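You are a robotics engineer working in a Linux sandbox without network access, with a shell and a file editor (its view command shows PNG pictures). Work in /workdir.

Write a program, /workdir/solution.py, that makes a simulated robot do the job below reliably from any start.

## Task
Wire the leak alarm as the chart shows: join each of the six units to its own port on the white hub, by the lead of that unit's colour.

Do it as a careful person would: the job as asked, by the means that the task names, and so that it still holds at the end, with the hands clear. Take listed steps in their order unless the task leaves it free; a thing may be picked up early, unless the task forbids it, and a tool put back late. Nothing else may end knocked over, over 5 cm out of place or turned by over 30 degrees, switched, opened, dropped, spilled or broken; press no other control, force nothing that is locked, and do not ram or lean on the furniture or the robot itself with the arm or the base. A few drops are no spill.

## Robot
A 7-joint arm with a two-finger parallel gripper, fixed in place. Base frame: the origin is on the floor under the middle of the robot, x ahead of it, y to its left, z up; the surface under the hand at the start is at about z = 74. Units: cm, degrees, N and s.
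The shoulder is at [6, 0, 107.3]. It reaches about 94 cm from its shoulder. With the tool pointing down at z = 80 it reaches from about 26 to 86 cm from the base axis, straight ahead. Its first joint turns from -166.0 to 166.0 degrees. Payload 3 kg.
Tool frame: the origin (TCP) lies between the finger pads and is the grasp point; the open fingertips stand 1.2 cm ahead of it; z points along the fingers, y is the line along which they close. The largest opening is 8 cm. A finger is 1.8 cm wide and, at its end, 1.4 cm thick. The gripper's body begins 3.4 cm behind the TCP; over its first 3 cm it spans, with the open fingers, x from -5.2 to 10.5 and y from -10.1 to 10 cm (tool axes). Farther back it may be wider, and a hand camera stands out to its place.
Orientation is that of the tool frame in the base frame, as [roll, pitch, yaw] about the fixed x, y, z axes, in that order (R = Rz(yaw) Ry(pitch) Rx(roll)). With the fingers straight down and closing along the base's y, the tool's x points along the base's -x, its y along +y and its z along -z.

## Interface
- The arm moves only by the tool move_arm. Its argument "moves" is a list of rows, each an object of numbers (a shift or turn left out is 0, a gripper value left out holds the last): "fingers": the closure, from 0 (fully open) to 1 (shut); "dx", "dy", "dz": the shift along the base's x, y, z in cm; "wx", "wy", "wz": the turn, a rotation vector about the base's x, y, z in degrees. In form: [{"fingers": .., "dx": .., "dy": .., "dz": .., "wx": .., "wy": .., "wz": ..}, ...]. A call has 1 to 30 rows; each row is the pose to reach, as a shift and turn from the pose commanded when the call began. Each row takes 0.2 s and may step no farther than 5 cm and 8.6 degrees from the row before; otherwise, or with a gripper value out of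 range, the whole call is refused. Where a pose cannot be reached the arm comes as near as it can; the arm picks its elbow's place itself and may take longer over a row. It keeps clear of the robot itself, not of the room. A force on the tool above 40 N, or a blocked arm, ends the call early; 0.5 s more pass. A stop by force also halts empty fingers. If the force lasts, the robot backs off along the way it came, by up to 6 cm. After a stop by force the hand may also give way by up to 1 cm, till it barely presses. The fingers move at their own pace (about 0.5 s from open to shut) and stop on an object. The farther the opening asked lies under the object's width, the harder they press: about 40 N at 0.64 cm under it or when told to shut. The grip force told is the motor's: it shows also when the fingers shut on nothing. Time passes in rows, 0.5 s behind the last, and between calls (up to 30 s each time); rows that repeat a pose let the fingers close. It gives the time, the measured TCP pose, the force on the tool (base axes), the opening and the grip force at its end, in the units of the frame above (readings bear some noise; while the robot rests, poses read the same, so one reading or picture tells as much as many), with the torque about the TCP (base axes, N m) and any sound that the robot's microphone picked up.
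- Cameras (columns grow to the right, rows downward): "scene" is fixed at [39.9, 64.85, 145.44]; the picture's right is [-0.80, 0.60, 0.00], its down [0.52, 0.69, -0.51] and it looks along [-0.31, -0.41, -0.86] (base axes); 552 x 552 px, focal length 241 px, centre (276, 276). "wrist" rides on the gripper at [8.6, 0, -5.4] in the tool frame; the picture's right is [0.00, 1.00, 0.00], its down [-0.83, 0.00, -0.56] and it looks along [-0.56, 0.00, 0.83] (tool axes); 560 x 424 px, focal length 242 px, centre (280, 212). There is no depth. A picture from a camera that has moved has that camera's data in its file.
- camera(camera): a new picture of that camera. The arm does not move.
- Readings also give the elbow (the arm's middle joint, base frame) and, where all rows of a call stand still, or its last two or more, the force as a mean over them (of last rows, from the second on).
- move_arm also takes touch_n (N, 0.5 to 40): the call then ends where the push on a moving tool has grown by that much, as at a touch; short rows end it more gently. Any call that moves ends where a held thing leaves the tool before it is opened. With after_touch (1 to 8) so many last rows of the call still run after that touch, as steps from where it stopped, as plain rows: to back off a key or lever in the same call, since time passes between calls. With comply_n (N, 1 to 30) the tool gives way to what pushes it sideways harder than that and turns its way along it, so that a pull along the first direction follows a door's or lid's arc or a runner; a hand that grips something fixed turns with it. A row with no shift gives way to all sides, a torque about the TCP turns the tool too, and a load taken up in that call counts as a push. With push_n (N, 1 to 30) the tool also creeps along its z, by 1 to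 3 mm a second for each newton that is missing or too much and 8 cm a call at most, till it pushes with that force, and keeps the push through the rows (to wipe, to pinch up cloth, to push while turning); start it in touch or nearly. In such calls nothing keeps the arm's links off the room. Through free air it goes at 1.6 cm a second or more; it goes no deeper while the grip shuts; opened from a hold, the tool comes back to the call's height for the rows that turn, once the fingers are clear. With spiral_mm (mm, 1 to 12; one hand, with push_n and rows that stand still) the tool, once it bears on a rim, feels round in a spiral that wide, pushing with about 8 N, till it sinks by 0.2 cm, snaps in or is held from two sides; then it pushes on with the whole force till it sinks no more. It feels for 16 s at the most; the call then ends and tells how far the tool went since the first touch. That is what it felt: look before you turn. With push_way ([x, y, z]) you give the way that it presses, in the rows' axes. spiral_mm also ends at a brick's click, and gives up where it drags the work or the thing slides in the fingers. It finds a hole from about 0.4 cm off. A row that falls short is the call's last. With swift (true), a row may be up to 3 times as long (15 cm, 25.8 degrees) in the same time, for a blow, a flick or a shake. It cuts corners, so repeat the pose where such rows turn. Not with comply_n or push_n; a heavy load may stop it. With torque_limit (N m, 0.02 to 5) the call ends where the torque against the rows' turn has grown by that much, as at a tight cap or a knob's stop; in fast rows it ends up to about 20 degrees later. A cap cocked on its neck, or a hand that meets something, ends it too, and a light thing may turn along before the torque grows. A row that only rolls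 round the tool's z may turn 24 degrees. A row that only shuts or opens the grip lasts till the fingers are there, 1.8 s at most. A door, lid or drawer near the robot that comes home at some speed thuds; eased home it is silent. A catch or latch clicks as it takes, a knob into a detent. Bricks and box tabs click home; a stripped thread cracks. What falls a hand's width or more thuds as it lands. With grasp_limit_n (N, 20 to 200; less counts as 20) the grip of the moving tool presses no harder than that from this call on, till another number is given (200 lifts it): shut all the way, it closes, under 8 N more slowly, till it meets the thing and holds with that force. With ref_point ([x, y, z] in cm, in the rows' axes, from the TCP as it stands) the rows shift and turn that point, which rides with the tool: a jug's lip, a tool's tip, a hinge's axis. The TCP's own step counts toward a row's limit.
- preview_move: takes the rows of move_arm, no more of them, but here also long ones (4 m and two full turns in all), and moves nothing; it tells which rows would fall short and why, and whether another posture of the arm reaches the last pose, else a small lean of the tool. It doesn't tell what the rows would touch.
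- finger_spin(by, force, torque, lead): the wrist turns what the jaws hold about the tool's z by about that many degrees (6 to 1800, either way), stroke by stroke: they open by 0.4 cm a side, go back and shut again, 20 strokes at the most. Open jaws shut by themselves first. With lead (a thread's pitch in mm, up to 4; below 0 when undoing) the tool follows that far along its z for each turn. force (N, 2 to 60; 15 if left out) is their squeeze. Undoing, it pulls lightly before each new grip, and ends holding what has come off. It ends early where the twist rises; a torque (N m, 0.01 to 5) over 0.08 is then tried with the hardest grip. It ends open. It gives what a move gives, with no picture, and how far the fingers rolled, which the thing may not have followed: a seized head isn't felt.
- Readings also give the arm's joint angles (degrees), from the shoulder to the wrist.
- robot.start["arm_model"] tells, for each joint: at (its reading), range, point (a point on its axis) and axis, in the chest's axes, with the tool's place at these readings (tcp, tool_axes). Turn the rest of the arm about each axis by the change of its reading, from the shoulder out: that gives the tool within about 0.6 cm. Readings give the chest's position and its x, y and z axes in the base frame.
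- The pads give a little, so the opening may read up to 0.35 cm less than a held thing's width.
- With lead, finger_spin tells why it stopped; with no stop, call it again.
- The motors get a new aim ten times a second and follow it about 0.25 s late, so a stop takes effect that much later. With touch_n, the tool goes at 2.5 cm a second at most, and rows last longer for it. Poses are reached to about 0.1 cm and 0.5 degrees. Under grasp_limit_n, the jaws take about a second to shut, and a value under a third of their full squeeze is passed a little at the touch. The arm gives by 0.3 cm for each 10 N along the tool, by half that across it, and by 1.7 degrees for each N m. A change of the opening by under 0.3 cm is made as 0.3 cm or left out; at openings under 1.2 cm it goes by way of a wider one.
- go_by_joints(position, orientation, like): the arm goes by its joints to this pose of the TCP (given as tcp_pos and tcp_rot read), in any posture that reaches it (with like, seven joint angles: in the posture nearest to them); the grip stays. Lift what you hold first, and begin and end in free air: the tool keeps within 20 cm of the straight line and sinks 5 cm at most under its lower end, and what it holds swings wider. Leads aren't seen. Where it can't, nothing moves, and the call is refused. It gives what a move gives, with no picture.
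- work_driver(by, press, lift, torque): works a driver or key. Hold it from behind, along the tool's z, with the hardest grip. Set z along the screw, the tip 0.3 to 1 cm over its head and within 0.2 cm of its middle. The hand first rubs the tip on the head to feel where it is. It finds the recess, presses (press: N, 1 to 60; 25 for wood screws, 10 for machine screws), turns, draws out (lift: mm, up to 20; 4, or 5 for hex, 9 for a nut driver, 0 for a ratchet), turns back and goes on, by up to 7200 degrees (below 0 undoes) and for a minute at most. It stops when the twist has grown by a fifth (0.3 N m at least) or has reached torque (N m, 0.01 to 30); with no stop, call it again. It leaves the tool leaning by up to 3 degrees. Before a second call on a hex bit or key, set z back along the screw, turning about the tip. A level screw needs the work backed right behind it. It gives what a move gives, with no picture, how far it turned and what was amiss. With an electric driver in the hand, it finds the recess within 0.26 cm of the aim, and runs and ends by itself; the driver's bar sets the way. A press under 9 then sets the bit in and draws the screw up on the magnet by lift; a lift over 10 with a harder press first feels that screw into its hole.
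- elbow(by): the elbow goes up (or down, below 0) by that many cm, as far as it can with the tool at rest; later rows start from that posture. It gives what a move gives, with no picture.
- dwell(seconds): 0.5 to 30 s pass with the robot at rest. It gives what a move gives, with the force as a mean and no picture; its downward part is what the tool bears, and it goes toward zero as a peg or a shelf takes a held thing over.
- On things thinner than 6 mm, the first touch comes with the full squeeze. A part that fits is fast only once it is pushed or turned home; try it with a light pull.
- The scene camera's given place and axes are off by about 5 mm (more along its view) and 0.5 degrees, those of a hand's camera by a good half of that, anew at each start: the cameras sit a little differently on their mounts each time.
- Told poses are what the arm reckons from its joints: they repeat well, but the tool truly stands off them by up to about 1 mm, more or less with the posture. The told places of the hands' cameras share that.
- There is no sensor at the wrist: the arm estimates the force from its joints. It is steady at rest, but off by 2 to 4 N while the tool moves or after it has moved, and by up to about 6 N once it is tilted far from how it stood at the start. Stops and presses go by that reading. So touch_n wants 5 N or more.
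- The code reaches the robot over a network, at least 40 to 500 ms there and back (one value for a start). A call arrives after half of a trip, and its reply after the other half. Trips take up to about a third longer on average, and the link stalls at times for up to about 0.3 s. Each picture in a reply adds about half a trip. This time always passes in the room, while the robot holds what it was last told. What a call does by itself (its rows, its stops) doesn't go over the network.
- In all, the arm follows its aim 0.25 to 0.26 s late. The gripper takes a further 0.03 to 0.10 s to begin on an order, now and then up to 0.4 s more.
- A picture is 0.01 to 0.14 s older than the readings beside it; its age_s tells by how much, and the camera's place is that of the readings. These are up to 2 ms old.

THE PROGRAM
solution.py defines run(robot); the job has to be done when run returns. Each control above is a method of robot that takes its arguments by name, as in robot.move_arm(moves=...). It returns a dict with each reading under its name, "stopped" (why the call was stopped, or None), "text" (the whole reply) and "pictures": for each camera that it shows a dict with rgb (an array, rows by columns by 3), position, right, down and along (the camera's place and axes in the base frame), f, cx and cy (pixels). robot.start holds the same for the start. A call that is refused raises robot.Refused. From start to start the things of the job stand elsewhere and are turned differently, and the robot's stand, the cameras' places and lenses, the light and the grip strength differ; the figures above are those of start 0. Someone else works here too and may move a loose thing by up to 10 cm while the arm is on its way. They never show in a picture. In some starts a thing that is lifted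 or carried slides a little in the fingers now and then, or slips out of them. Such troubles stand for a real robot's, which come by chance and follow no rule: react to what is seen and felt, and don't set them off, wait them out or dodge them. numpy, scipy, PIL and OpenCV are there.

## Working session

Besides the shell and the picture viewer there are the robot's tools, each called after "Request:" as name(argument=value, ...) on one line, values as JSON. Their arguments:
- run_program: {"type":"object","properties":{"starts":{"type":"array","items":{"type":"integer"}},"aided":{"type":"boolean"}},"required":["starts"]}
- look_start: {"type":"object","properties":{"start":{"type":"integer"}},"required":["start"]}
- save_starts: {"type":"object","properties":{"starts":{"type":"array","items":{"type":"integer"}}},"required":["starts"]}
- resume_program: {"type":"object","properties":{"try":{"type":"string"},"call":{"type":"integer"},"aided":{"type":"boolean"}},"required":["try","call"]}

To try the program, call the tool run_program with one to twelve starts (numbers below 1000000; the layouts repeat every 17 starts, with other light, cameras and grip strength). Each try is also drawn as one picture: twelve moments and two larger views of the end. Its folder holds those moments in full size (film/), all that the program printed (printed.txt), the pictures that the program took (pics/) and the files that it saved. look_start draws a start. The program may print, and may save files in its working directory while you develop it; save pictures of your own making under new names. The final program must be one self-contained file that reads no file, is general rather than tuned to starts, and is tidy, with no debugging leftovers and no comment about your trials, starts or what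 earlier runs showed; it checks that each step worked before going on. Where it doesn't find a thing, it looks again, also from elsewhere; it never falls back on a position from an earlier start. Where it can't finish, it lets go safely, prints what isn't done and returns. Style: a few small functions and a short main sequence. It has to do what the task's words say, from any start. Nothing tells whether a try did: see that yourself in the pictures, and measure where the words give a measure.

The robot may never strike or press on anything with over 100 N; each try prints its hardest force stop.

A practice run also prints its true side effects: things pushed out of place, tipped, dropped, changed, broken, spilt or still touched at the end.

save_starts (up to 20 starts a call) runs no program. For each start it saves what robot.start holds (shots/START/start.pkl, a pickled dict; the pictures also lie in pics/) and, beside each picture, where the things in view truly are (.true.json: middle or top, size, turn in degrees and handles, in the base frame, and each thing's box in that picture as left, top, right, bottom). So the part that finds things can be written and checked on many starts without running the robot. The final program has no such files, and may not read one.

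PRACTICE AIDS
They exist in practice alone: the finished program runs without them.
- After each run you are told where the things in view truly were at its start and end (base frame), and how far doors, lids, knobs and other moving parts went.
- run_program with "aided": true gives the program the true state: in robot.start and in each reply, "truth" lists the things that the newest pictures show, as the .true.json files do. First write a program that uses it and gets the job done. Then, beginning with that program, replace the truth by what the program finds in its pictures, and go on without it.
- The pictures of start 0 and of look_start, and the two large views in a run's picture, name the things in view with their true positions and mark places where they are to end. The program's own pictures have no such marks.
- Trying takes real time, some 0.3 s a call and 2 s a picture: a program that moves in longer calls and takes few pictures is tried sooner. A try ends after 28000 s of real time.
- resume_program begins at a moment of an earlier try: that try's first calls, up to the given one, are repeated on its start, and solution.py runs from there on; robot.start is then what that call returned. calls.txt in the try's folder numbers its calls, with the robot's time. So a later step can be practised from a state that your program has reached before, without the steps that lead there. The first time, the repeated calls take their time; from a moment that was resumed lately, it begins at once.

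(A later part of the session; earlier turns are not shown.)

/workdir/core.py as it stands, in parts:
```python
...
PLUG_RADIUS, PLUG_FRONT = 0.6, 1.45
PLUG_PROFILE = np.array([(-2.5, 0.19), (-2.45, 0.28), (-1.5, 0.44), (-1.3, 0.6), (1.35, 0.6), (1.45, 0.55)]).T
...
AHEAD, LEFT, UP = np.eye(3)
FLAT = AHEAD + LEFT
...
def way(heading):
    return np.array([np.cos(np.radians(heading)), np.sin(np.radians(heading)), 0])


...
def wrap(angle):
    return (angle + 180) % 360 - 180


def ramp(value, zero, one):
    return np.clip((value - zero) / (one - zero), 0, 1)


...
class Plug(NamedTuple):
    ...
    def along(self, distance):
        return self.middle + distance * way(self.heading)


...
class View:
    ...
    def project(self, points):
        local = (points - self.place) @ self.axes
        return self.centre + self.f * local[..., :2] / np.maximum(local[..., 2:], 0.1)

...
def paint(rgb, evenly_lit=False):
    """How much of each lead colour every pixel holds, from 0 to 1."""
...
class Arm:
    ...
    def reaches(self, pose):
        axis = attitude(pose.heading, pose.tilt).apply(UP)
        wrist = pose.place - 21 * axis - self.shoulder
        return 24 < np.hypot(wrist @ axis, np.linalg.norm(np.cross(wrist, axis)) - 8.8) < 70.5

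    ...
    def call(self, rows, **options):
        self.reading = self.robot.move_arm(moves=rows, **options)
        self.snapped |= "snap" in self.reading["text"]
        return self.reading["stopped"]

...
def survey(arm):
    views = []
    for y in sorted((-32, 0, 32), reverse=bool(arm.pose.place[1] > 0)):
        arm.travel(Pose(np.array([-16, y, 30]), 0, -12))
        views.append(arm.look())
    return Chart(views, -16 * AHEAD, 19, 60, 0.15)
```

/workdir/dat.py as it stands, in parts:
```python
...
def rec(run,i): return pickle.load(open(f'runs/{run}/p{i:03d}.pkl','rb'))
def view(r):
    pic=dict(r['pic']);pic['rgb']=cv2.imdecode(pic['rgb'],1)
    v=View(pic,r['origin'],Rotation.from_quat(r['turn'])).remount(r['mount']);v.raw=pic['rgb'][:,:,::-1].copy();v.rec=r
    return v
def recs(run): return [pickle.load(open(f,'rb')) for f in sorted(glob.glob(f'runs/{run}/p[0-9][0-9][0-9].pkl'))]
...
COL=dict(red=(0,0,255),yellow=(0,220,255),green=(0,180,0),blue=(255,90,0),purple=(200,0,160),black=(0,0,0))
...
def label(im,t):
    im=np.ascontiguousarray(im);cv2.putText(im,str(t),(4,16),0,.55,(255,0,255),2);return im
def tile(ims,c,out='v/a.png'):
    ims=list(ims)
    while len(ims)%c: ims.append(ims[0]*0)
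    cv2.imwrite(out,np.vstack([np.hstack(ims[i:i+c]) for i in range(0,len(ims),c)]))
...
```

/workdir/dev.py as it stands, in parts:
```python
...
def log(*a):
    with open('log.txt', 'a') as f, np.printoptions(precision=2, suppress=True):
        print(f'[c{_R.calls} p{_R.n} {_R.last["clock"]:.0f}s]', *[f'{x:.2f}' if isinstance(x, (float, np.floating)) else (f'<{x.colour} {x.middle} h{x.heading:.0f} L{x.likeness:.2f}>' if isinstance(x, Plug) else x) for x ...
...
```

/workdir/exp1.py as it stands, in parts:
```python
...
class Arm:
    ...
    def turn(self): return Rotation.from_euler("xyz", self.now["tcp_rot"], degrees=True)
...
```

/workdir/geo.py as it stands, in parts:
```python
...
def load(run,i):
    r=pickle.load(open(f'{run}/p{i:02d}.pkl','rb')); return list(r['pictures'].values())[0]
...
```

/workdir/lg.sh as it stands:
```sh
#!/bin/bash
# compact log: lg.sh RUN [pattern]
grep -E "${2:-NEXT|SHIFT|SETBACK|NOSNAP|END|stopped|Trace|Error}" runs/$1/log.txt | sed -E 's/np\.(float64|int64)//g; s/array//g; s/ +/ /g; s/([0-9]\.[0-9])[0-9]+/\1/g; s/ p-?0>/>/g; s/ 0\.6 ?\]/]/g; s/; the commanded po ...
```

```bash
cd /workdir
sed -i 's/NEXT|SHIFT|SETBACK|NOSNAP|END|stopped|Trace|Error/NEXT|SHIFT|SETBACK|NOSNAP|END|stopped|SHORT|Trace|Error|thud/; s/s\/array\/\/g;/s\/array\/\/g; s\/ clock.*\/\/; s\/^\\[c([0-9]+) p([0-9]+) [0-9]+s\\]\/c\\1 p\\2\/; s\/the lead was lost or caught on its way\/lost\/;/' lg.sh; for s in 0 2; do echo == $s; ./lg.sh 017_start$s '' 110; done
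```

```text
== 0
c25 p11 NEXT black PARK <[-10.1 -14.4] h-30 L1.1> [-16.1 36.6 ] [-16.1 47.1 ]
c46 p16 NEXT yellow PARK <[-10.9 -29.2] h30 L1.1> [-16.1 -36.9 ] [-16.1 -47.4 ]
c67 p21 NEXT blue PARK <[-8.2 8.4] h10 L1.1> [-16.1 55.5 ] [-13. 43.9]
c88 p26 NEXT red unit <[-6.4 -0.1] h-60 L1.1> [-12. -14.9] [-16.1 -4.3]
c92 p28 SHIFT red [-6.5 -0.1] [-13.3 13.7 1.2] -60 0 14 [-16.1 -57.9 0. ] [-13. -46.3 0. ]
c110 p31 NEXT yellow unit <[-14.8 -37.5] h20 L1.1> [-12. 14.9] [-16.1 4.0]
c129 p35 NOSNAP <[-16.5 4.7 0.5] h-103 L0.0> <[-2.3 15.1 5.1] h-2 L-9.0>
c130 p35 SETBACK the plug did not snap in None [-4.3 14.9 5.8 ]
c140 p38 NEXT yellow unit <[-16.6 4.8] h-80 L1.1> [-12. 14.9] [-16.1 4.0]
c163 p44 NEXT yellow port <[-17.8 4.8] h20 L1.1> [-12. 4.2] [-16.1 4.0]
c185 p50 NEXT red unit <[-14.3 -46.8] h70 L1.2> [-12. -14.9] [-16.1 -4.3]
c209 p56 NEXT red port <[-16.9 -6.3] h0 L1.1> [-12. -4.2] [-16.1 -4.3]
c224 p59 SHORT [-2.7 -4.0 8.2 0.0 24.2 ] [ 0.9 -0.2 0.1 0.0 0.5 ]
c230 p62 NEXT black unit <[-15.2 36.7] h-20 L1.1> [-12. -30.0] [-16.1 -22.2 ]
c249 p66 NOSNAP
c250 p66 SETBACK the plug did not snap in None [ -4.2 -30.0 5.8]
c260 p69 NEXT black unit <[-12.2 -29.2] h-20 L1.1> [-12. -30.0] [-16.1 -22.2 ]
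c279 p73 NOSNAP
c280 p73 SHORT [ -5.1 -30.0 5.8 -0. 25. ] [ 1.0 -0.0 -0.0 0.0 0.3 ]
c280 p73 SETBACK the plug did not snap in None [ -4.1 -30.0 5.8]
c290 p76 NEXT black unit <[-12.4 -29.7] h-10 L1.1> [-12. -30.0] [-16.1 -22.2 ]
c314 p82 NEXT black port <[-16. -23.1] h110 L1.1> [-12. -1.4] [-16.1 -22.2 ]
c334 p88 NEXT purple unit <[-5.5 21.6] h0 L1.1> [-12. -22.5] [-18.2 1.9]
c357 p93 SHORT [-16. 32. 30. 0. -12.] [ 0.0 -17.1 0.0 -0.4 0.4 ]
c358 p94 NEXT purple port <[-19. -1.9] h60 L1.1> [-12. -7.] [-18.2 1.9]
c378 p99 SHORT [-16. 32. 30. 0. -12.] [ 0.0 -17.3 -0.0 -0.1 -0.1 ]
c379 p100 NEXT green unit <[-13.4 27.] h10 L1.1> [-12. 22.5] [-18.2 1.9]
c380 p100 SHORT [ -7.4 27. 14. 0. -10. ] [ -8.4 -12.3 15.9 -0.2 -2.2 ]
c382 p101 SHORT [-14.3 26.8 5.5 5.7 25. ] [ -1.3 -11.4 23.3 -5.7 -34.2 ]
c384 p102 SHORT [-14.3 26.8 2.8 5.7 25. ] [ -1.3 -10.9 25.0 -5.7 -32.6 ]
c384 p102 SETBACK the fingers did not close on the lead None [-15.6 15.8 27.8]
c387 p102 SHORT [-16. 32. 30. 0. -12.] [ 0.4 -16.2 -2.0 -0.0 4.4 ]
c392 p105 NEXT green unit <[-13.4 26.8] h0 L1.0> [-12. 22.5] [-18.2 1.9]
c393 p105 SHORT [ -7.4 26.8 14. 0. -10. ] [ -2.9 -20.6 5.6 -0.0 -0.8 ]
c395 p106 SHORT [-14.4 26.9 5.5 7.3 25. ] [ 2.9 -15.5 12.6 -6.0 -26.8 ]
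c397 p107 SHORT [-14.4 26.9 2.8 7.3 25. ] [ 2.9 -15.2 14.9 -5.9 -25.8 ]
c397 p107 SETBACK the fingers did not close on the lead None [-11.4 11.6 17.7]
c400 p107 SHORT [-16. 32. 30. 0. -12.] [ 4.5 -20.4 -12.1 1.2 11.2 ]
c405 p110 NEXT blue PARK <[-13.4 42.7] h-10 L0.8> [-16.1 -28.5 ] [-16.1 -39. ]
c406 p110 SHORT [ -7.4 42.7 14. 0. -10. ] [ -4.0 -35.1 7.4 0.1 -1.3 ]
c407 p111 SETBACK the plug is no longer where it was None [-11.5 7.5 21.4]
c410 p111 SHORT [-16. 32. 30. 0. -12.] [ 4.4 -24.1 -8.3 0.0 0.7 ]
c415 p114 NEXT green unit <[-16.3 19.0] h0 L1.1> [-12. 22.5] [-18.2 1.9]
c416 p114 SHORT [-10.3 19.0 14. 0. -10. ] [ -1.2 -11.3 3.5 -0.0 -0.5 ]
c418 p115 SHORT [-14.0 19.0 14. 0. -10. ] [ 2.4 -11.2 3.4 -0.0 -0.5 ]
c419 p116 SHIFT green [-16.2 19.0] [-20.1 19.1 1.2] 0 0 3 [-16.1 -28.5 0. ] [-16.1 -39. 0. ]
c420 p116 SHORT [-20.1 19.1 5.2 0. 0. ] [ 1.3 -1.9 9.3 -0.2 -1.5 ]
c421 p116 SHORT [-20.1 19.1 2.5 0. 0. ] [ 1.3 -1.9 11.5 -0.8 -1.4 ]
c421 p116 SETBACK the fingers did not close on the lead None [-18.7 17.2 14.0]
c424 p116 SHORT [-16. 32. 30. 0. -12.] [ -2.7 -14.7 -15.8 -0.8 10.6 ]
c429 p119 NEXT green unit <[-16. 19.0] h0 L1.2> [-12. 22.5] [-19.3 1.9]
c430 p119 SHORT [-10. 19.0 14. 0. -10. ] [ -1.3 -11.6 3.6 0.1 -0.5 ]
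c432 p120 SHORT [-17.2 19.3 14. 0. -10. ] [ 5.5 -11.2 3.3 -0.3 -0.5 ]
c433 p121 SHIFT green [-16.2 19.1] [-22.4 19.1 1.2] 0 0 5 [-16.1 -28.5 0. ] [-16.1 -39. 0. ]
c450 p123 SHORT [-16. 32. 30. 0. -12.] [ 0.0 -17.2 0. -0.0 -0.2 ]
c451 p124 NEXT green unit <[-14.8 -38.1] h-40 L1.1> [-12. 22.5] [-18.2 1.9]
c474 p130 NEXT green port <[-19. 3.1] h-20 L1.1> [-12. 7.] [-18.2 1.9]
c494 p136 NEXT blue unit <[-14.8 54.6] h40 L1.0> [-12. 30.0] [-16.1 38.7 ]
c513 p140 NOSNAP <[-17.1 38.6 0.5] h12 L0.0> <[-2.2 30.2 5.0] h-3 L-7.0>
c514 p140 SETBACK the plug did not snap in None [-4.2 30.0 5.7]
c524 p143 NEXT blue unit <[-11.6 29.5] h30 L1.1> [-12. 30.0] [-16.1 38.7 ]
c543 p147 NOSNAP <[-18.0 38.7 0.5] h20 L0.0> <[-2.4 30.1 5.4] h-3 L-17.0>
c544 p147 SETBACK the plug did not snap in None [-4.3 30.0 5.8 ]
c554 p150 NEXT blue unit <[-11.8 29.7] h20 L1.1> [-12. 30.0] [-16.1 38.7 ]
c573 p154 NOSNAP <[-16.8 37.8 0.5] h18 L0.0> <[-2.3 30.1 5.4] h5 L-18.0>
c574 p154 SHORT [-5.1 30.0 5.8 0. 25. ] [ 1.0 -0.0 -0.0 -0.1]
c574 p154 SETBACK the plug did not snap in None [-4.1 30. 5.7]
c584 p157 NEXT blue unit <[-16.4 38.1] h40 L1.1> [-12. 30.0] [-16.1 38.7 ]
c607 p163 END 11 25
== 2
c25 p11 NEXT yellow PARK <[-12.4 -25.3] h40 L1.1> [-16.1 -36.9 ] [-16.1 -47.4 ]
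c46 p16 NEXT red PARK <[ -5.8 -12.] h20 L1.2> [-16.1 40.8 ] [-16.1 51.3 ]
c67 p21 NEXT black unit <[-13.1 -13.9] h-10 L1.1> [-12. -30.0] [-16.1 -5.4 ]
c91 p27 NEXT black port <[-16.6 -5.5] h70 L1.1> [-12. -1.4] [-16.1 -5.4 ]
c111 p33 NEXT red unit <[-15.5 40.6] h20 L1.1> [-12. -14.9] [-16.1 -2.2]
c134 p39 NEXT red port <[-15.2 0.4] h60 L1.1> [-12. -4.2] [-16.1 -2.2]
c155 p45 NEXT green PARK <[-6.8 31.5] h-10 L1.1> [-16.1 -28.5 ] [-19.3 -41.1]
c176 p50 NEXT blue PARK <[-11.0 4.5] h-20 L1.1> [-16.1 29.2] [-16.1 39.7]
c197 p55 NEXT purple unit <[-6.5 13.3] h30 L1.1> [-12. -22.5] [-23.5 -15.9]
c201 p57 SHIFT purple [-6.7 13.1] [-16.2 2.9 1.2] 60 0 12 [-16.1 47.1 0. ] [-16.1 57.6 0. ]
c207 p57 SHORT [-10.1 57.6 52. 0. 25. ] [-0.4 -4.7 -0.0 0.3 0.1 ]
c207 p57 SETBACK lost None [-10.6 52.8 51.9]
c217 p60 NEXT blue unit <[-15.2 29.1] h10 L1.1> [-12. 30.0] [-16.1 5.1 ]
c236 p64 NOSNAP <[-2.0 29.8 4.9] h3 L-5.0>
c237 p64 SHORT [-5.2 30.0 5.7 0. 25. ] [ 1.0 -0.1 0.0 -0.1 0.1 ]
c237 p64 SETBACK the plug did not snap in None [-4.2 29.8 5.7]
c247 p67 NEXT blue unit <[-18.4 7.2] h-70 L1.1> [-12. 30.0] [-16.1 5.1 ]
c270 p73 NEXT blue port <[-15.7 7.2] h-40 L1.1> [-12. 1.4] [-16.1 5.1 ]
c292 p79 NEXT purple unit <[-2.8 53.4] h-50 L1.1> [-12. -22.5] [-16.1 1.9]
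c296 p81 SHIFT purple [-2.7 53.1] [-11.4 55.4 1.2] 60 0 13 [-16.1 31.3 0. ] [-16.1 41.8 0. ]
c314 p84 NEXT purple unit <[-25.3 31.2] h-130 L1.0> [-12. -22.5] [-16.1 1.9]
c340 p90 NEXT purple port <[-15.8 2.4] h60 L1.1> [-12. -7.] [-16.1 1.9]
c361 p96 NEXT green unit <[-15.4 -28.5] h0 L1.1> [-12. 22.5] [-17.2 4.0]
c386 p102 NEXT green port <[-18.7 6.3] h-50 L1.1> [-12. 7.] [-17.2 4.0]
c401 p105 SHORT [-2.6 6.9 8.1 -0. 24.1 ] [ 1.0 -0.0 0.2 0.0 1. ]
c407 p108 NEXT yellow unit <[-15.5 -50.1] h-30 L1.1> [-12. 14.9] [-17.2 4.0]
c430 p114 NEXT yellow port <[-17.2 5.7] h-80 L1.1> [-12. 4.2] [-17.2 4.0]
c441 p117 SHORT [-2.0 4.2 5.8 0. 25. ] [-2.6 -0.2 -0.0 0.2 -0.1 ]
c446 p118 NOSNAP <[-3.3 3.5 4.5] h3 L0.0> <[-1.4 14.9 4.7] h-0 L0.0>
c447 p118 SETBACK the plug did not snap in None [-5.2 4.3 5.8]
c457 p121 NEXT yellow port <[-10. 2.7] h-10 L1.1> [-12. 4.2] [-17.2 4.0]
c461 p123 SHIFT yellow [-10.2 2.7] [-14.0 3.2 1.2] 0 0 3 [-17.2 4.0 0. ] [-17.2 4.0 0. ]
c476 p126 NEXT yellow port <[-15.8 1.3] h-20 L1.1> [-12. 4.2] [-17.2 4.0]
c504 p135 END 12 21
```

```bash
cd /workdir && cat > ins.py <<'EOF'
import sys,re,numpy as np
# one line per insertion: true offset of plug front in hand, touch, pushes
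for run in sys.argv[1:]:
    cur=None;out=[]
    for l in open(f'runs/{run}/log.txt'):
        l=re.sub(r'\s+',' ',l);w=l.split(' ')
        if len(w)<5: continue
        if w[3]=='NEXT': col=w[4]
        nums=lambda s:[float(x) for x in re.findall(r'-?\d+\.?\d*(?:e-?\d+)?',s)]
        if w[3]=='pre':
            n=nums(l.split('] pre')[1]);cur=dict(c=w[0][1:],col=col,name=w[4],share=n[0],seat=np.array(n[1:4]),true=n[4:],push=[],touch=None);out.append(cur)
        if w[3]=='touch' and cur: cur['touch']=nums(l.split('] touch')[1])
        if w[3]=='push' and cur:
            n=nums(l.split('] push')[1]);cur['push'].append((np.array(n[-7:-4])-cur['seat'],'True' in l,n[-1]))
    print('==',run)
    for o in out:
        ok=o['push'] and o['push'][-1][1]
        if ok and len(o['push'])==1 and '-a' not in __import__('os').environ.get('O',''): continue
        f=lambda a:' '.join('%.2f'%x for x in a)
        print(o['c'],o['col'],o['name'],'sh%.2f'%o['share'],'true',f(o['true'][:3]),*['h%d t%d'%tuple(o['true'][3:5])]*(len(o['true'])>4),'touch',f((o['touch'] or [])[:1]),'| x',f([p[0][0] for p in o['push']]),'yz',f(o['push'][-1][0][1:]) if o['push'] else '','OK' if ok else 'FAIL')
    print('n',len(out),'first push',sum(len(o['push'])==1 for o in out),'min share %.2f'%min(o['share'] for o in out),'mean true',np.round(np.mean([o['true'][:3] for o in out if len(o['true'])>2] or [0],axis=0),2))
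EOF
python ins.py 017_start0 017_start2 017_start3 017_start7
```

```text
== 017_start0
c123 yellow unit sh0.95 true -0.14 -0.04 0.24 h-3 t-12 touch -1.23 | x -1.22 -1.22 -0.79 -0.78 yz 0.14 0.09 FAIL
c173 yellow port sh0.92 true -0.06 -0.01 0.03 h-2 t0 touch -1.43 | x -1.41 -1.36 0.02 yz 0.14 -0.14 OK
c198 red unit sh0.92 true -2.83 -0.03 0.04 h180 t0 touch -1.13 | x -0.59 -0.01 yz 0.18 -0.10 OK
c219 red port sh0.86 true -3.13 -0.00 0.12 h-178 t-5 touch -0.77 | x -0.36 0.10 yz 0.17 -0.09 OKTraceback (most recent call last):
  File "/workdir/ins.py", line 20, in <module>
    print(o['c'],o['col'],o['name'],'sh%.2f'%o['share'],'true',f(o['true'][:3]),*['h%d t%d'%tuple(o['true'][3:5])]*(len(o['true'])>4),'touch',f((o['touch'] or [])[:1]),'| x',f([p[0][0] for p in o['push']]),'yz',f(o['push'][-1][0][1:]) if o['push'] else '','OK' if ok else 'FAIL')
                                                                                  ~~~~~~~~~^~~~~~~~~~~~~~~~~~~~~~
TypeError: not enough arguments for format string
```

```bash
cd /workdir && sed -i "s/\*\['h%d t%d'%tuple(o\['true'\]\[3:5\])\]\*(len(o\['true'\])>4)/*map(int,o['true'][3:5])/" ins.py && python ins.py 017_start0 017_start2 017_start3 017_start7
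```

```text
== 017_start0
c123 yellow unit sh0.95 true -0.14 -0.04 0.24 -3 -12 touch -1.23 | x -1.22 -1.22 -0.79 -0.78 yz 0.14 0.09 FAIL
c173 yellow port sh0.92 true -0.06 -0.01 0.03 -2 0 touch -1.43 | x -1.41 -1.36 0.02 yz 0.14 -0.14 OK
c198 red unit sh0.92 true -2.83 -0.03 0.04 180 0 touch -1.13 | x -0.59 -0.01 yz 0.18 -0.10 OK
c219 red port sh0.86 true -3.13 -0.00 0.12 -178 -5 touch -0.77 | x -0.36 0.10 yz 0.17 -0.09 OK
c243 black unit sh1.00 true  touch -0.62 | x -0.61 -0.60 -0.34 -0.25 yz 0.40 0.11 FAIL
c273 black unit sh1.00 true  touch -0.68 | x -0.67 -0.66 -0.41 -0.39 yz 0.29 0.20 FAIL
c303 black unit sh1.00 true  touch -0.65 | x -0.30 0.13 yz 0.18 -0.04 OK
c347 purple unit sh0.97 true -0.13 -0.02 -0.02 -1 0 touch -0.62 | x -0.41 0.14 yz 0.16 -0.03 OK
c368 purple port sh0.73 true 0.19 -0.06 0.03 0 0 touch -1.09 | x -0.64 -0.06 yz 0.23 -0.03 OK
c507 blue unit sh0.94 true -0.08 -0.02 0.18 -2 -8 touch -1.28 | x -0.85 -0.83 -0.81 -0.80 yz 0.23 0.04 FAIL
c537 blue unit sh0.94 true -0.07 -0.00 0.31 -4 -16 touch -1.26 | x -1.24 -1.23 -0.86 -0.85 yz 0.01 0.43 FAIL
c567 blue unit sh0.92 true -0.03 0.11 0.32 4 -18 touch -1.23 | x -1.23 -1.20 -0.87 -0.86 yz 0.06 0.37 FAIL
n 17 first push 5 min share 0.73 mean true [-0.52 -0.01  0.11]
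== 017_start2
c80 black unit sh1.00 true -0.07 0.02 0.00 0 0 touch -0.57 | x -0.37 0.15 yz -0.05 -0.11 OK
c144 red port sh0.99 true 0.02 -0.08 -0.07 0 0 touch -0.53 | x -0.34 0.15 yz -0.05 -0.07 OK
c230 blue unit sh0.98 true -0.03 0.04 0.20 1 -10 touch -1.20 | x -0.80 -0.78 -0.57 -0.57 yz -0.23 -0.15 FAIL
c280 blue port sh0.78 true 0.02 -0.20 0.12 -6 -10 touch -1.18 | x -0.74 -0.48 0.28 yz 0.02 -0.46 OK
c350 purple port sh0.90 true 0.03 -0.07 -0.06 0 0 touch -0.54 | x -0.14 0.15 yz -0.05 -0.06 OK
c374 green unit sh0.99 true -0.03 -0.04 0.17 -2 -6 touch -1.04 | x -0.65 -0.65 0.16 yz -0.07 -0.25 OK
c396 green port sh0.95 true -0.01 0.04 -0.05 1 0 touch -0.82 | x -0.41 0.07 yz -0.06 -0.12 OK
c440 yellow port sh0.99 true -0.01 0.14 -0.05 7 0 touch -2.31 | x -1.91 -1.96 -1.90 -1.89 yz -0.54 -0.24 FAIL
c486 yellow port sh0.85 true -0.11 0.22 0.21 10 -11 touch -1.16 | x -0.75 -0.75 0.18 yz -0.05 -0.31 OK
n 14 first push 5 min share 0.78 mean true [-0.21 -0.01  0.03]
== 017_start3
c98 red port sh0.98 true 0.06 0.02 -0.01 0 0 touch -0.61 | x -0.33 0.08 yz 0.04 -0.05 OK
c164 purple unit sh0.89 true 0.12 0.02 0.01 -1 1 touch -0.58 | x -0.35 0.07 yz 0.02 -0.09 OK
c228 green port sh0.93 true 0.04 -0.08 0.07 -3 -2 touch -0.52 | x -0.38 0.05 yz 0.03 -0.05 OK
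c252 blue unit sh1.00 true 0.00 -0.03 0.20 -1 -8 touch -0.91 | x -0.78 -0.77 0.09 yz -0.02 -0.31 OK
c297 yellow unit sh1.00 true 0.02 0.04 0.19 2 -9 touch -0.91 | x -0.81 -0.80 -0.37 0.09 yz -0.02 -0.27 OK
c343 black unit sh1.00 true 0.03 0.03 0.18 2 -8 touch -0.72 | x -0.40 0.04 0.10 yz 0.29 -0.15 OK
n 12 first push 6 min share 0.89 mean true [-0.18  0.02  0.07]
== 017_start7
c80 yellow unit sh1.00 true -0.32 0.03 -0.30 0 0 touch -1.14 | x -0.24 0.22 yz 0.11 -0.09 OK
c101 yellow port sh0.99 true -0.36 -0.07 -0.36 -1 0 touch -0.41 | x -0.28 0.18 yz 0.08 -0.08 OK
c125 black unit sh1.00 true -0.23 -0.01 -0.31 -1 0 touch -0.47 | x -0.27 0.16 yz 0.05 -0.03 OK
c189 red port sh0.99 true -0.35 -0.01 -0.30 -1 0 touch -0.37 | x -0.06 0.25 yz 0.07 -0.05 OK
c213 purple unit sh1.00 true -0.24 -0.01 -0.28 0 0 touch -0.49 | x -0.33 0.18 yz 0.04 -0.12 OK
c234 purple port sh0.97 true -0.10 0.03 -0.30 1 0 touch -0.62 | x -0.56 -0.53 -0.42 -0.38 yz -0.01 -0.42 FAIL
c311 purple port sh0.97 true -3.30 0.03 -0.30 -180 0 touch -0.49 | x -0.05 0.18 yz 0.05 -0.07 OK
c355 green port sh0.98 true -0.27 0.04 -0.30 1 0 touch -0.87 | x -0.21 0.21 yz 0.09 -0.10 OK
n 13 first push 5 min share 0.97 mean true [-0.49  0.02 -0.31]
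```

```bash
cd /workdir && grep -h ' table ' runs/017_start7/log.txt; for s in 0 2 3; do grep -E ' (hover|take|pre) ' runs/017_start$s/log.txt | sed -E 's/ +/ /g' | awk '/hover/{h=$0} /take/{t=$0} /pre/{n=split(h,a," "); m=split($0,b," "); split(t,c," "); if (b[m]!~/^L-?[0-2]\.00/ || a[n]!~/^L-?[0-2]\.00/) print $1, "table z,h,tilt:", a[n-2], a[n-1], a[n], "short",c[5],"w",c[6], "| hand:", b[m-1], b[m]}'; done
```

```text
[c4 p1 10s] table [-23.94 -23.96   1.81] [66.57 -0.53 74.  ] [-0.4, -1.7, 3.1]
[c123 table z,h,tilt: 0.78] h15 L-13.00> short 0.03 w 1.09 | hand: h-3 L-12.00>
[c219 table z,h,tilt: 0.78] h-177 L-6.00> short 0.05 w 1.09 | hand: h-178 L-5.00>
[c243 table z,h,tilt: 639s] hover 0.95 short 0.07 w 1.12 | hand: -30.02 5.88]
[c273 table z,h,tilt: 727s] hover 0.93 short 0.06 w 1.12 | hand: -30.02 5.83]
[c303 table z,h,tilt: 811s] hover 0.99 short 0.01 w 1.09 | hand: -30.02 5.81]
[c324 table z,h,tilt: 881s] hover 0.76 short -0.00 w 1.07 | hand: 5.8 ]
[c507 table z,h,tilt: 0.78] h41 L-10.00> short -0.04 w 1.09 | hand: h-2 L-8.00>
[c537 table z,h,tilt: 0.88] h25 L-16.00> short -0.05 w 1.12 | hand: h-4 L-16.00>
[c567 table z,h,tilt: 0.98] h20 L-18.00> short 0.02 w 1.12 | hand: h4 L-18.00>
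[c124 table z,h,tilt: 0.65] h16 L-4.00> short -0.03 w 1.09 | hand: h-1 L-4.00>
[c230 table z,h,tilt: 0.75] h10 L-11.00> short -0.06 w 1.09 | hand: h1 L-10.00>
[c280 table z,h,tilt: 0.75] h-43 L-11.00> short 0.02 w 1.10 | hand: h-6 L-10.00>
[c374 table z,h,tilt: 0.75] h-6 L-9.00> short -0.05 w 1.10 | hand: h-2 L-6.00>
[c486 table z,h,tilt: 0.75] h-15 L-11.00> short 0.04 w 1.10 | hand: h10 L-11.00>
[c252 table z,h,tilt: 0.79] h12 L-9.00> short -0.00 w 1.11 | hand: h-1 L-8.00>
[c297 table z,h,tilt: 0.79] h-10 L-10.00> short 0.01 w 1.11 | hand: h2 L-9.00>
[c343 table z,h,tilt: 822s] hover 0.97 short -0.01 w 1.11 | hand: h2 L-8.00>
```

```bash
cd /workdir
cat > t2.py <<'EOF'
from dat import *
ims=[];ims2=[]
for run,cs in (('017_start0',(123,173,243,303,507,567,347)),('017_start3',(98,343))):
    R=recs(run)
    for c in cs:
        i=[k for k,r in enumerate(R) if r['call']==c][0]
        ims.append(label(cv2.resize(view(R[i]).raw[::-1,::-1][60:200,220:340],None,fx=1.5,fy=1.5),c))
        ims2.append(label(cv2.resize(view(R[i-1]).raw[::-1,::-1][150:290,220:340],None,fx=1.5,fy=1.5),c))
tile(ims+ims2,9)
EOF
python t2.py
```

```text
(no output)
```

View /workdir/v/a.png

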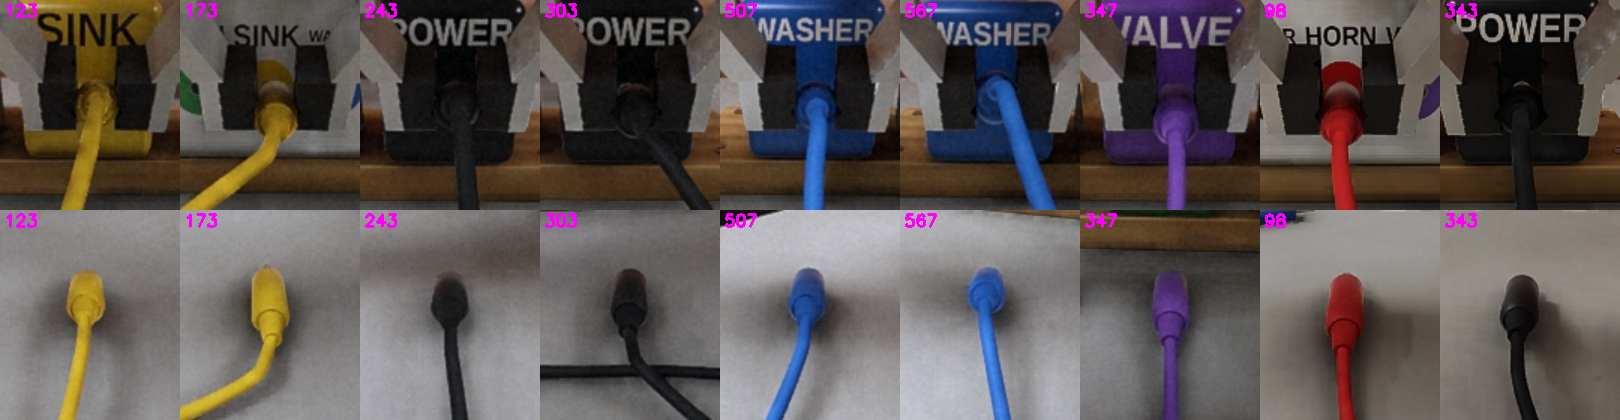

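```bash
cd /workdir && cat > t3.py <<'EOF'
from dat import *
def true_plugs(r, colour=None):
    out=[];turn=Rotation.from_quat(r['turn'])
    for t in r['truth'] or []:
        if t['name'].endswith(' plug'):
            col=t['name'].split()[0];h=t.get('yaw',0)+90-turn.as_euler('ZYX',degrees=True)[0]
            out.append((col,turn.inv().apply(np.array(t['centre'])-r['origin']),wrap(h),90-t.get('tilt',90)))
    return out
def outline(view, plug, dip, corner, size):
    axis=np.cos(np.radians(dip))*way(plug.heading)-np.sin(np.radians(dip))*UP
    side=way(plug.heading+90);angles=np.linspace(0,2*np.pi,24)[:,None]
    rim=np.cos(angles)*side+np.sin(angles)*np.cross(axis,side)
    rings=[plug.along(PLUG_FRONT)+(t-PLUG_FRONT)*axis+r*rim for t,r in PLUG_PROFILE.T]
    mask=np.zeros((4*size,4*size),np.uint8)
    for pair in zip(rings,rings[1:]):
        cv2.fillConvexPoly(mask,cv2.convexHull((4*(view.project(np.vstack(pair))-corner)+1.5).round().astype(np.int32)),1)
    return cv2.resize(mask.astype(np.float32),(size,size),interpolation=cv2.INTER_AREA)
def dip_of(view,plug):
    corner=view.project(plug.along(0)).round().astype(int)-[32,38]
    share=paint(view.rgb)[plug.colour][corner[1]-8:corner[1]+72,corner[0]-8:corner[0]+72].astype(np.float32)
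    res=[]
    for dip in range(-6,28,2):
        m=outline(view,plug,dip,corner,64)
        k=cv2.GaussianBlur(m,(0,0),1.0)-cv2.GaussianBlur(m,(0,0),4.0)
        e=cv2.matchTemplate(share,k/np.linalg.norm(k),cv2.TM_CCORR)
        res.append((e.max(),dip))
    return max(res),share
if __name__=='__main__':
  rows=[];ims=[]
  for run in sorted(glob.glob('runs/017_*'))+sorted(glob.glob('runs/010_*')):
    run=run[5:]
    for i,r in enumerate(recs(run)):
        if not r['tag'].startswith('pick'): continue
        v=view(r);turn=Rotation.from_quat(r['turn']);tcp=turn.inv().apply(np.array(r['state']['tcp_pos'])-r['origin'])
        h=(turn.inv()*Rotation.from_euler('xyz',r['state']['tcp_rot'],degrees=True)).as_euler('ZXY',degrees=True)[0]
        if abs(tcp[2]-5.55)>.3: continue
        mid=tcp*FLAT+.8*way(h)+.6*UP
        T=[t for t in true_plugs(r) if np.linalg.norm((t[1]-mid)*FLAT)<1]
        if not T: continue
        col,_,th,td=T[0]
        if abs(wrap(th-h))>90: td=-td
        (s,d),share=dip_of(v,Plug(col,mid,h))
        rows.append((col,abs(td),d,s,run,i))
  for col in COL:
    R=[x for x in rows if x[0]==col]
    print(col,'level:',np.unique([x[2] for x in R if x[1]<2],return_counts=True),'tilted:',[(int(x[1]),x[2]) for x in R if x[1]>=2],'score %.1f..%.1f'%(min(x[3] for x in R),max(x[3] for x in R)))
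  pickle.dump(rows,open('rows.pkl','wb'))
EOF
python t3.py
```

```text
red level: (array([-6, -4, -2,  0]), array([5, 8, 1, 1])) tilted: [(6, 4), (4, 2)] score 14.6..17.6
yellow level: (array([-6, -4]), array([15,  2])) tilted: [(13, 8), (11, 6), (10, 4)] score 14.0..17.1
green level: (array([-6, -4, -2,  0,  2]), array([8, 7, 2, 7, 7])) tilted: [(6, 8), (3, 4), (8, 8), (3, 2), (9, 10), (18, 20), (3, 2), (15, 16), (5, 4), (9, 8), (2, -4), (11, 10), (17, 16), (18, 18), (17, 16), (17, 16), (18, 16), (18, 18), (9, 8), (14, 14), (18, 18), (17, 18), (18, 18), (18, 18), (18, 18), (18, 18), (2, 2)] score 11.4..17.7
blue level: (array([-4, -2,  0,  2]), array([4, 3, 3, 4])) tilted: [(10, 12), (16, 18), (18, 18), (11, 10), (11, 12), (9, 10)] score 12.4..17.1
purple level: (array([-6, -4, -2,  0,  2]), array([2, 5, 4, 6, 2])) tilted: [] score 15.6..17.5
black level: (array([-6, -4]), array([4, 1])) tilted: [] score 10.1..14.9
```

```bash
cd /workdir && cat > t4.py <<'EOF'
from t3 import *
rows=pickle.load(open('rows.pkl','rb'))
def dip2(view,plug,mode):
    corner=view.project(plug.along(0)).round().astype(int)-[32,38]
    crop=view.rgb[corner[1]-8:corner[1]+72,corner[0]-8:corner[0]+72]
    if mode==0: share=paint(crop,True)[plug.colour]
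    else: share=paint(crop)[plug.colour]
    share=share.astype(np.float32);res=[]
    for dip in range(-6,28,2):
      m0=outline(view,plug,dip,corner,64)
      for level in ((.5,) if mode==0 else (.15,.3,.5,.7)):
        m=ramp(cv2.GaussianBlur(m0,(0,0),1.3),level-.15,level+.15).astype(np.float32)
        k=cv2.GaussianBlur(m,(0,0),.7)-cv2.GaussianBlur(m,(0,0),3.0)
        e=cv2.matchTemplate(share,k/np.linalg.norm(k),cv2.TM_CCORR)
        res.append((e.max(),dip,level))
    return max(res)
out={0:[],1:[]}
for col,td,_,_,run,i in rows:
    r=rec(run,i);v=view(r);turn=Rotation.from_quat(r['turn']);tcp=turn.inv().apply(np.array(r['state']['tcp_pos'])-r['origin'])
    h=(turn.inv()*Rotation.from_euler('xyz',r['state']['tcp_rot'],degrees=True)).as_euler('ZXY',degrees=True)[0]
    for mode in out: out[mode].append(dip2(v,Plug(col,tcp*FLAT+.8*way(h)+.6*UP,h),mode))
for mode in out:
    print('mode',mode)
    for col in COL:
        e=np.array([o[1]-r[1] for o,r in zip(out[mode],rows) if r[0]==col]); print(' ',col,dict(zip(*[a.tolist() for a in np.unique((e/2).round().astype(int)*2,return_counts=True)])),'score %.1f'%min(o[0] for o,r in zip(out[mode],rows) if r[0]==col))
EOF
python t4.py
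```

```text
mode 0
  red {-6: 1, -4: 2, -2: 5, 0: 8, 2: 1} score 12.0
  yellow {-6: 2, -4: 5, -2: 6, 0: 6, 2: 1} score 11.7
  green {-4: 1, -2: 3, 0: 30, 2: 21, 4: 3} score 8.2
  blue {-4: 1, -2: 3, 0: 6, 2: 8, 4: 2} score 8.8
  purple {-4: 1, -2: 3, 0: 5, 2: 9, 4: 1} score 10.3
  black {-6: 1, -4: 1, -2: 1, 0: 2} score 8.3
mode 1
  red {-4: 5, -2: 2, 0: 7, 2: 3} score 12.2
  yellow {-4: 6, -2: 3, 0: 8, 2: 3} score 12.0
  green {-6: 4, -4: 8, -2: 6, 0: 24, 2: 7, 4: 9} score 9.9
  blue {-8: 1, -6: 1, -4: 4, -2: 3, 0: 7, 2: 3, 4: 1} score 10.3
  purple {-6: 4, -4: 4, -2: 2, 0: 4, 2: 5} score 13.1
  black {-6: 2, -4: 1, -2: 1, 0: 1} score 8.4
```

```bash
cd /workdir && ./lg.sh 017_start7 '' 110 | sed -n '9,20p'; cat > pc.py <<'EOF'
from dat import *
# pc.py RUN cols scale call.. : first picture at or after each call number
run=sys.argv[1];sc=float(sys.argv[3]);R=recs(run);ims=[]
for c in sys.argv[4:]:
    r=next(r for r in R if r['call']>=int(c));ims.append(label(cv2.resize(view(r).raw[::-1,::-1],None,fx=sc,fy=sc,interpolation=cv2.INTER_AREA),r['call']))
tile(ims,int(sys.argv[2]))
EOF
python pc.py 017_start7 3 0.8 234 236 246
```

```text
c179 p51 NEXT red port <[-17.6 -3.6] h0 L1.1> [-12. -4.2] [-16.1 -3.3 ]
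c200 p57 NEXT purple unit <[-7.3 20.5] h-20 L1.1> [-12. -22.5] [-16.1 -1.2 ]
c224 p63 NEXT purple port <[-16.6 -0.9] h50 L1.0> [-12. -7.] [-16.1 -1.2 ]
c240 p67 NOSNAP <[-2. -7.0 4.1] h0 L7.0> <[ -1.5 -22.4 4.4] h0 L0.0>
c241 p67 SETBACK the plug did not snap in None [-4.3 -7.4 5.6]
c251 p70 NEXT purple port None [-12. -7.] [-16.1 -1.2 ]
c253 p71 SHIFT purple [-25.4 -21.6 0.5 ] [-25.2 -21.8 1.2] -90 180 0 [-16.1 -1.2 0. ] [-16.1 -1.2 0. ]
c257 p71 SETBACK the fingers did not close on the lead None [-25.1 -21.8 1.2]
c265 p74 NEXT purple port None [-12. -7.] [-16.1 -1.2 ]
c267 p75 SHIFT purple [-25.4 -21.6 0.5 ] [-23.8 -16.7 1.2] 60 180 1 [-16.1 -1.2 0. ] [-16.1 -1.2 0. ]
c279 p76 . travel heard: thud
c282 p78 NEXT purple port <[-14.6 4.5] h30 L1.1> [-12. -7.] [-16.1 -30.6 ]
```

View /workdir/v/a.png

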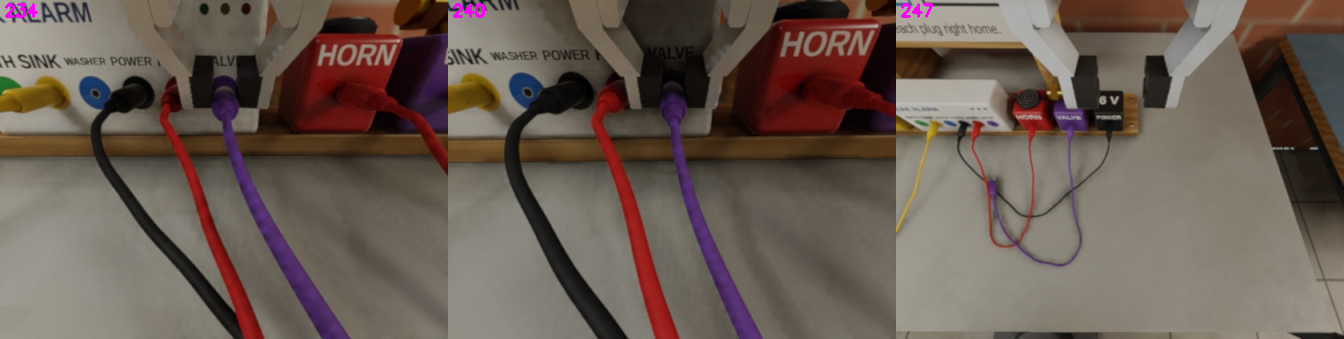

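```bash
cd /workdir && python - <<'EOF'
import cv2,glob,numpy as np
from dat import *
best=None
for run in ('017_start5','017_start7'):
    for i,r in enumerate(recs(run)[:2]): print(run,i,r['tag'])
v=view(rec('017_start5',0));cv2.imwrite('v/a.png',cv2.resize(v.raw[::-1,::-1],None,fx=1.3,fy=1.3))
EOF
ls v | head -30; grep -il chart *.py *.md | head
```

```text
017_start5 0 find_hub/find_board
017_start5 1 feel_table/find_board
017_start7 0 feel_table/find_board
017_start7 1 find_board/run
a.png
sc0.png
sc1.png
sc2.png
core.py
core_v1.py
core_v2.py
cs.py
cv.py
dat.py
exp2.py
job.py
job_v2.py
mk.py
```

View /workdir/start0/pics/000_scene.png

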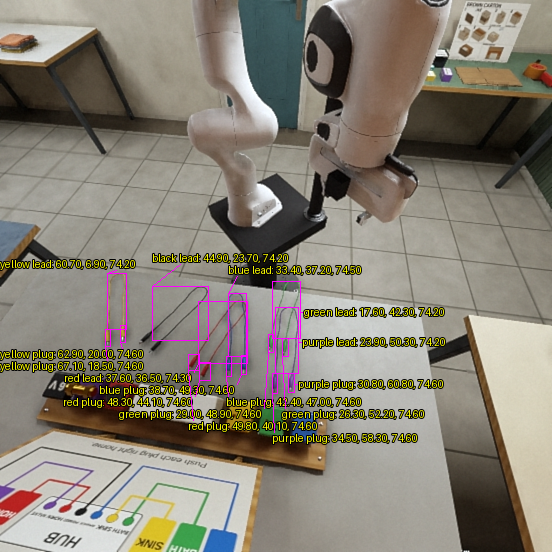

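```bash
cd /workdir && python - <<'EOF'
import cv2,glob,numpy as np
ims=[]
for s in (1,7,9,10,11,12):
    f=glob.glob(f'shots/{s}/pics/*scene.png')[0];im=cv2.imread(f)[::-1,::-1]
    ims.append(cv2.resize(im,None,fx=.8,fy=.8,interpolation=cv2.INTER_AREA)[:300])
cv2.imwrite('v/a.png',np.vstack([np.hstack(ims[:3]),np.hstack(ims[3:])]))
EOF
```

```text
(no output)
```

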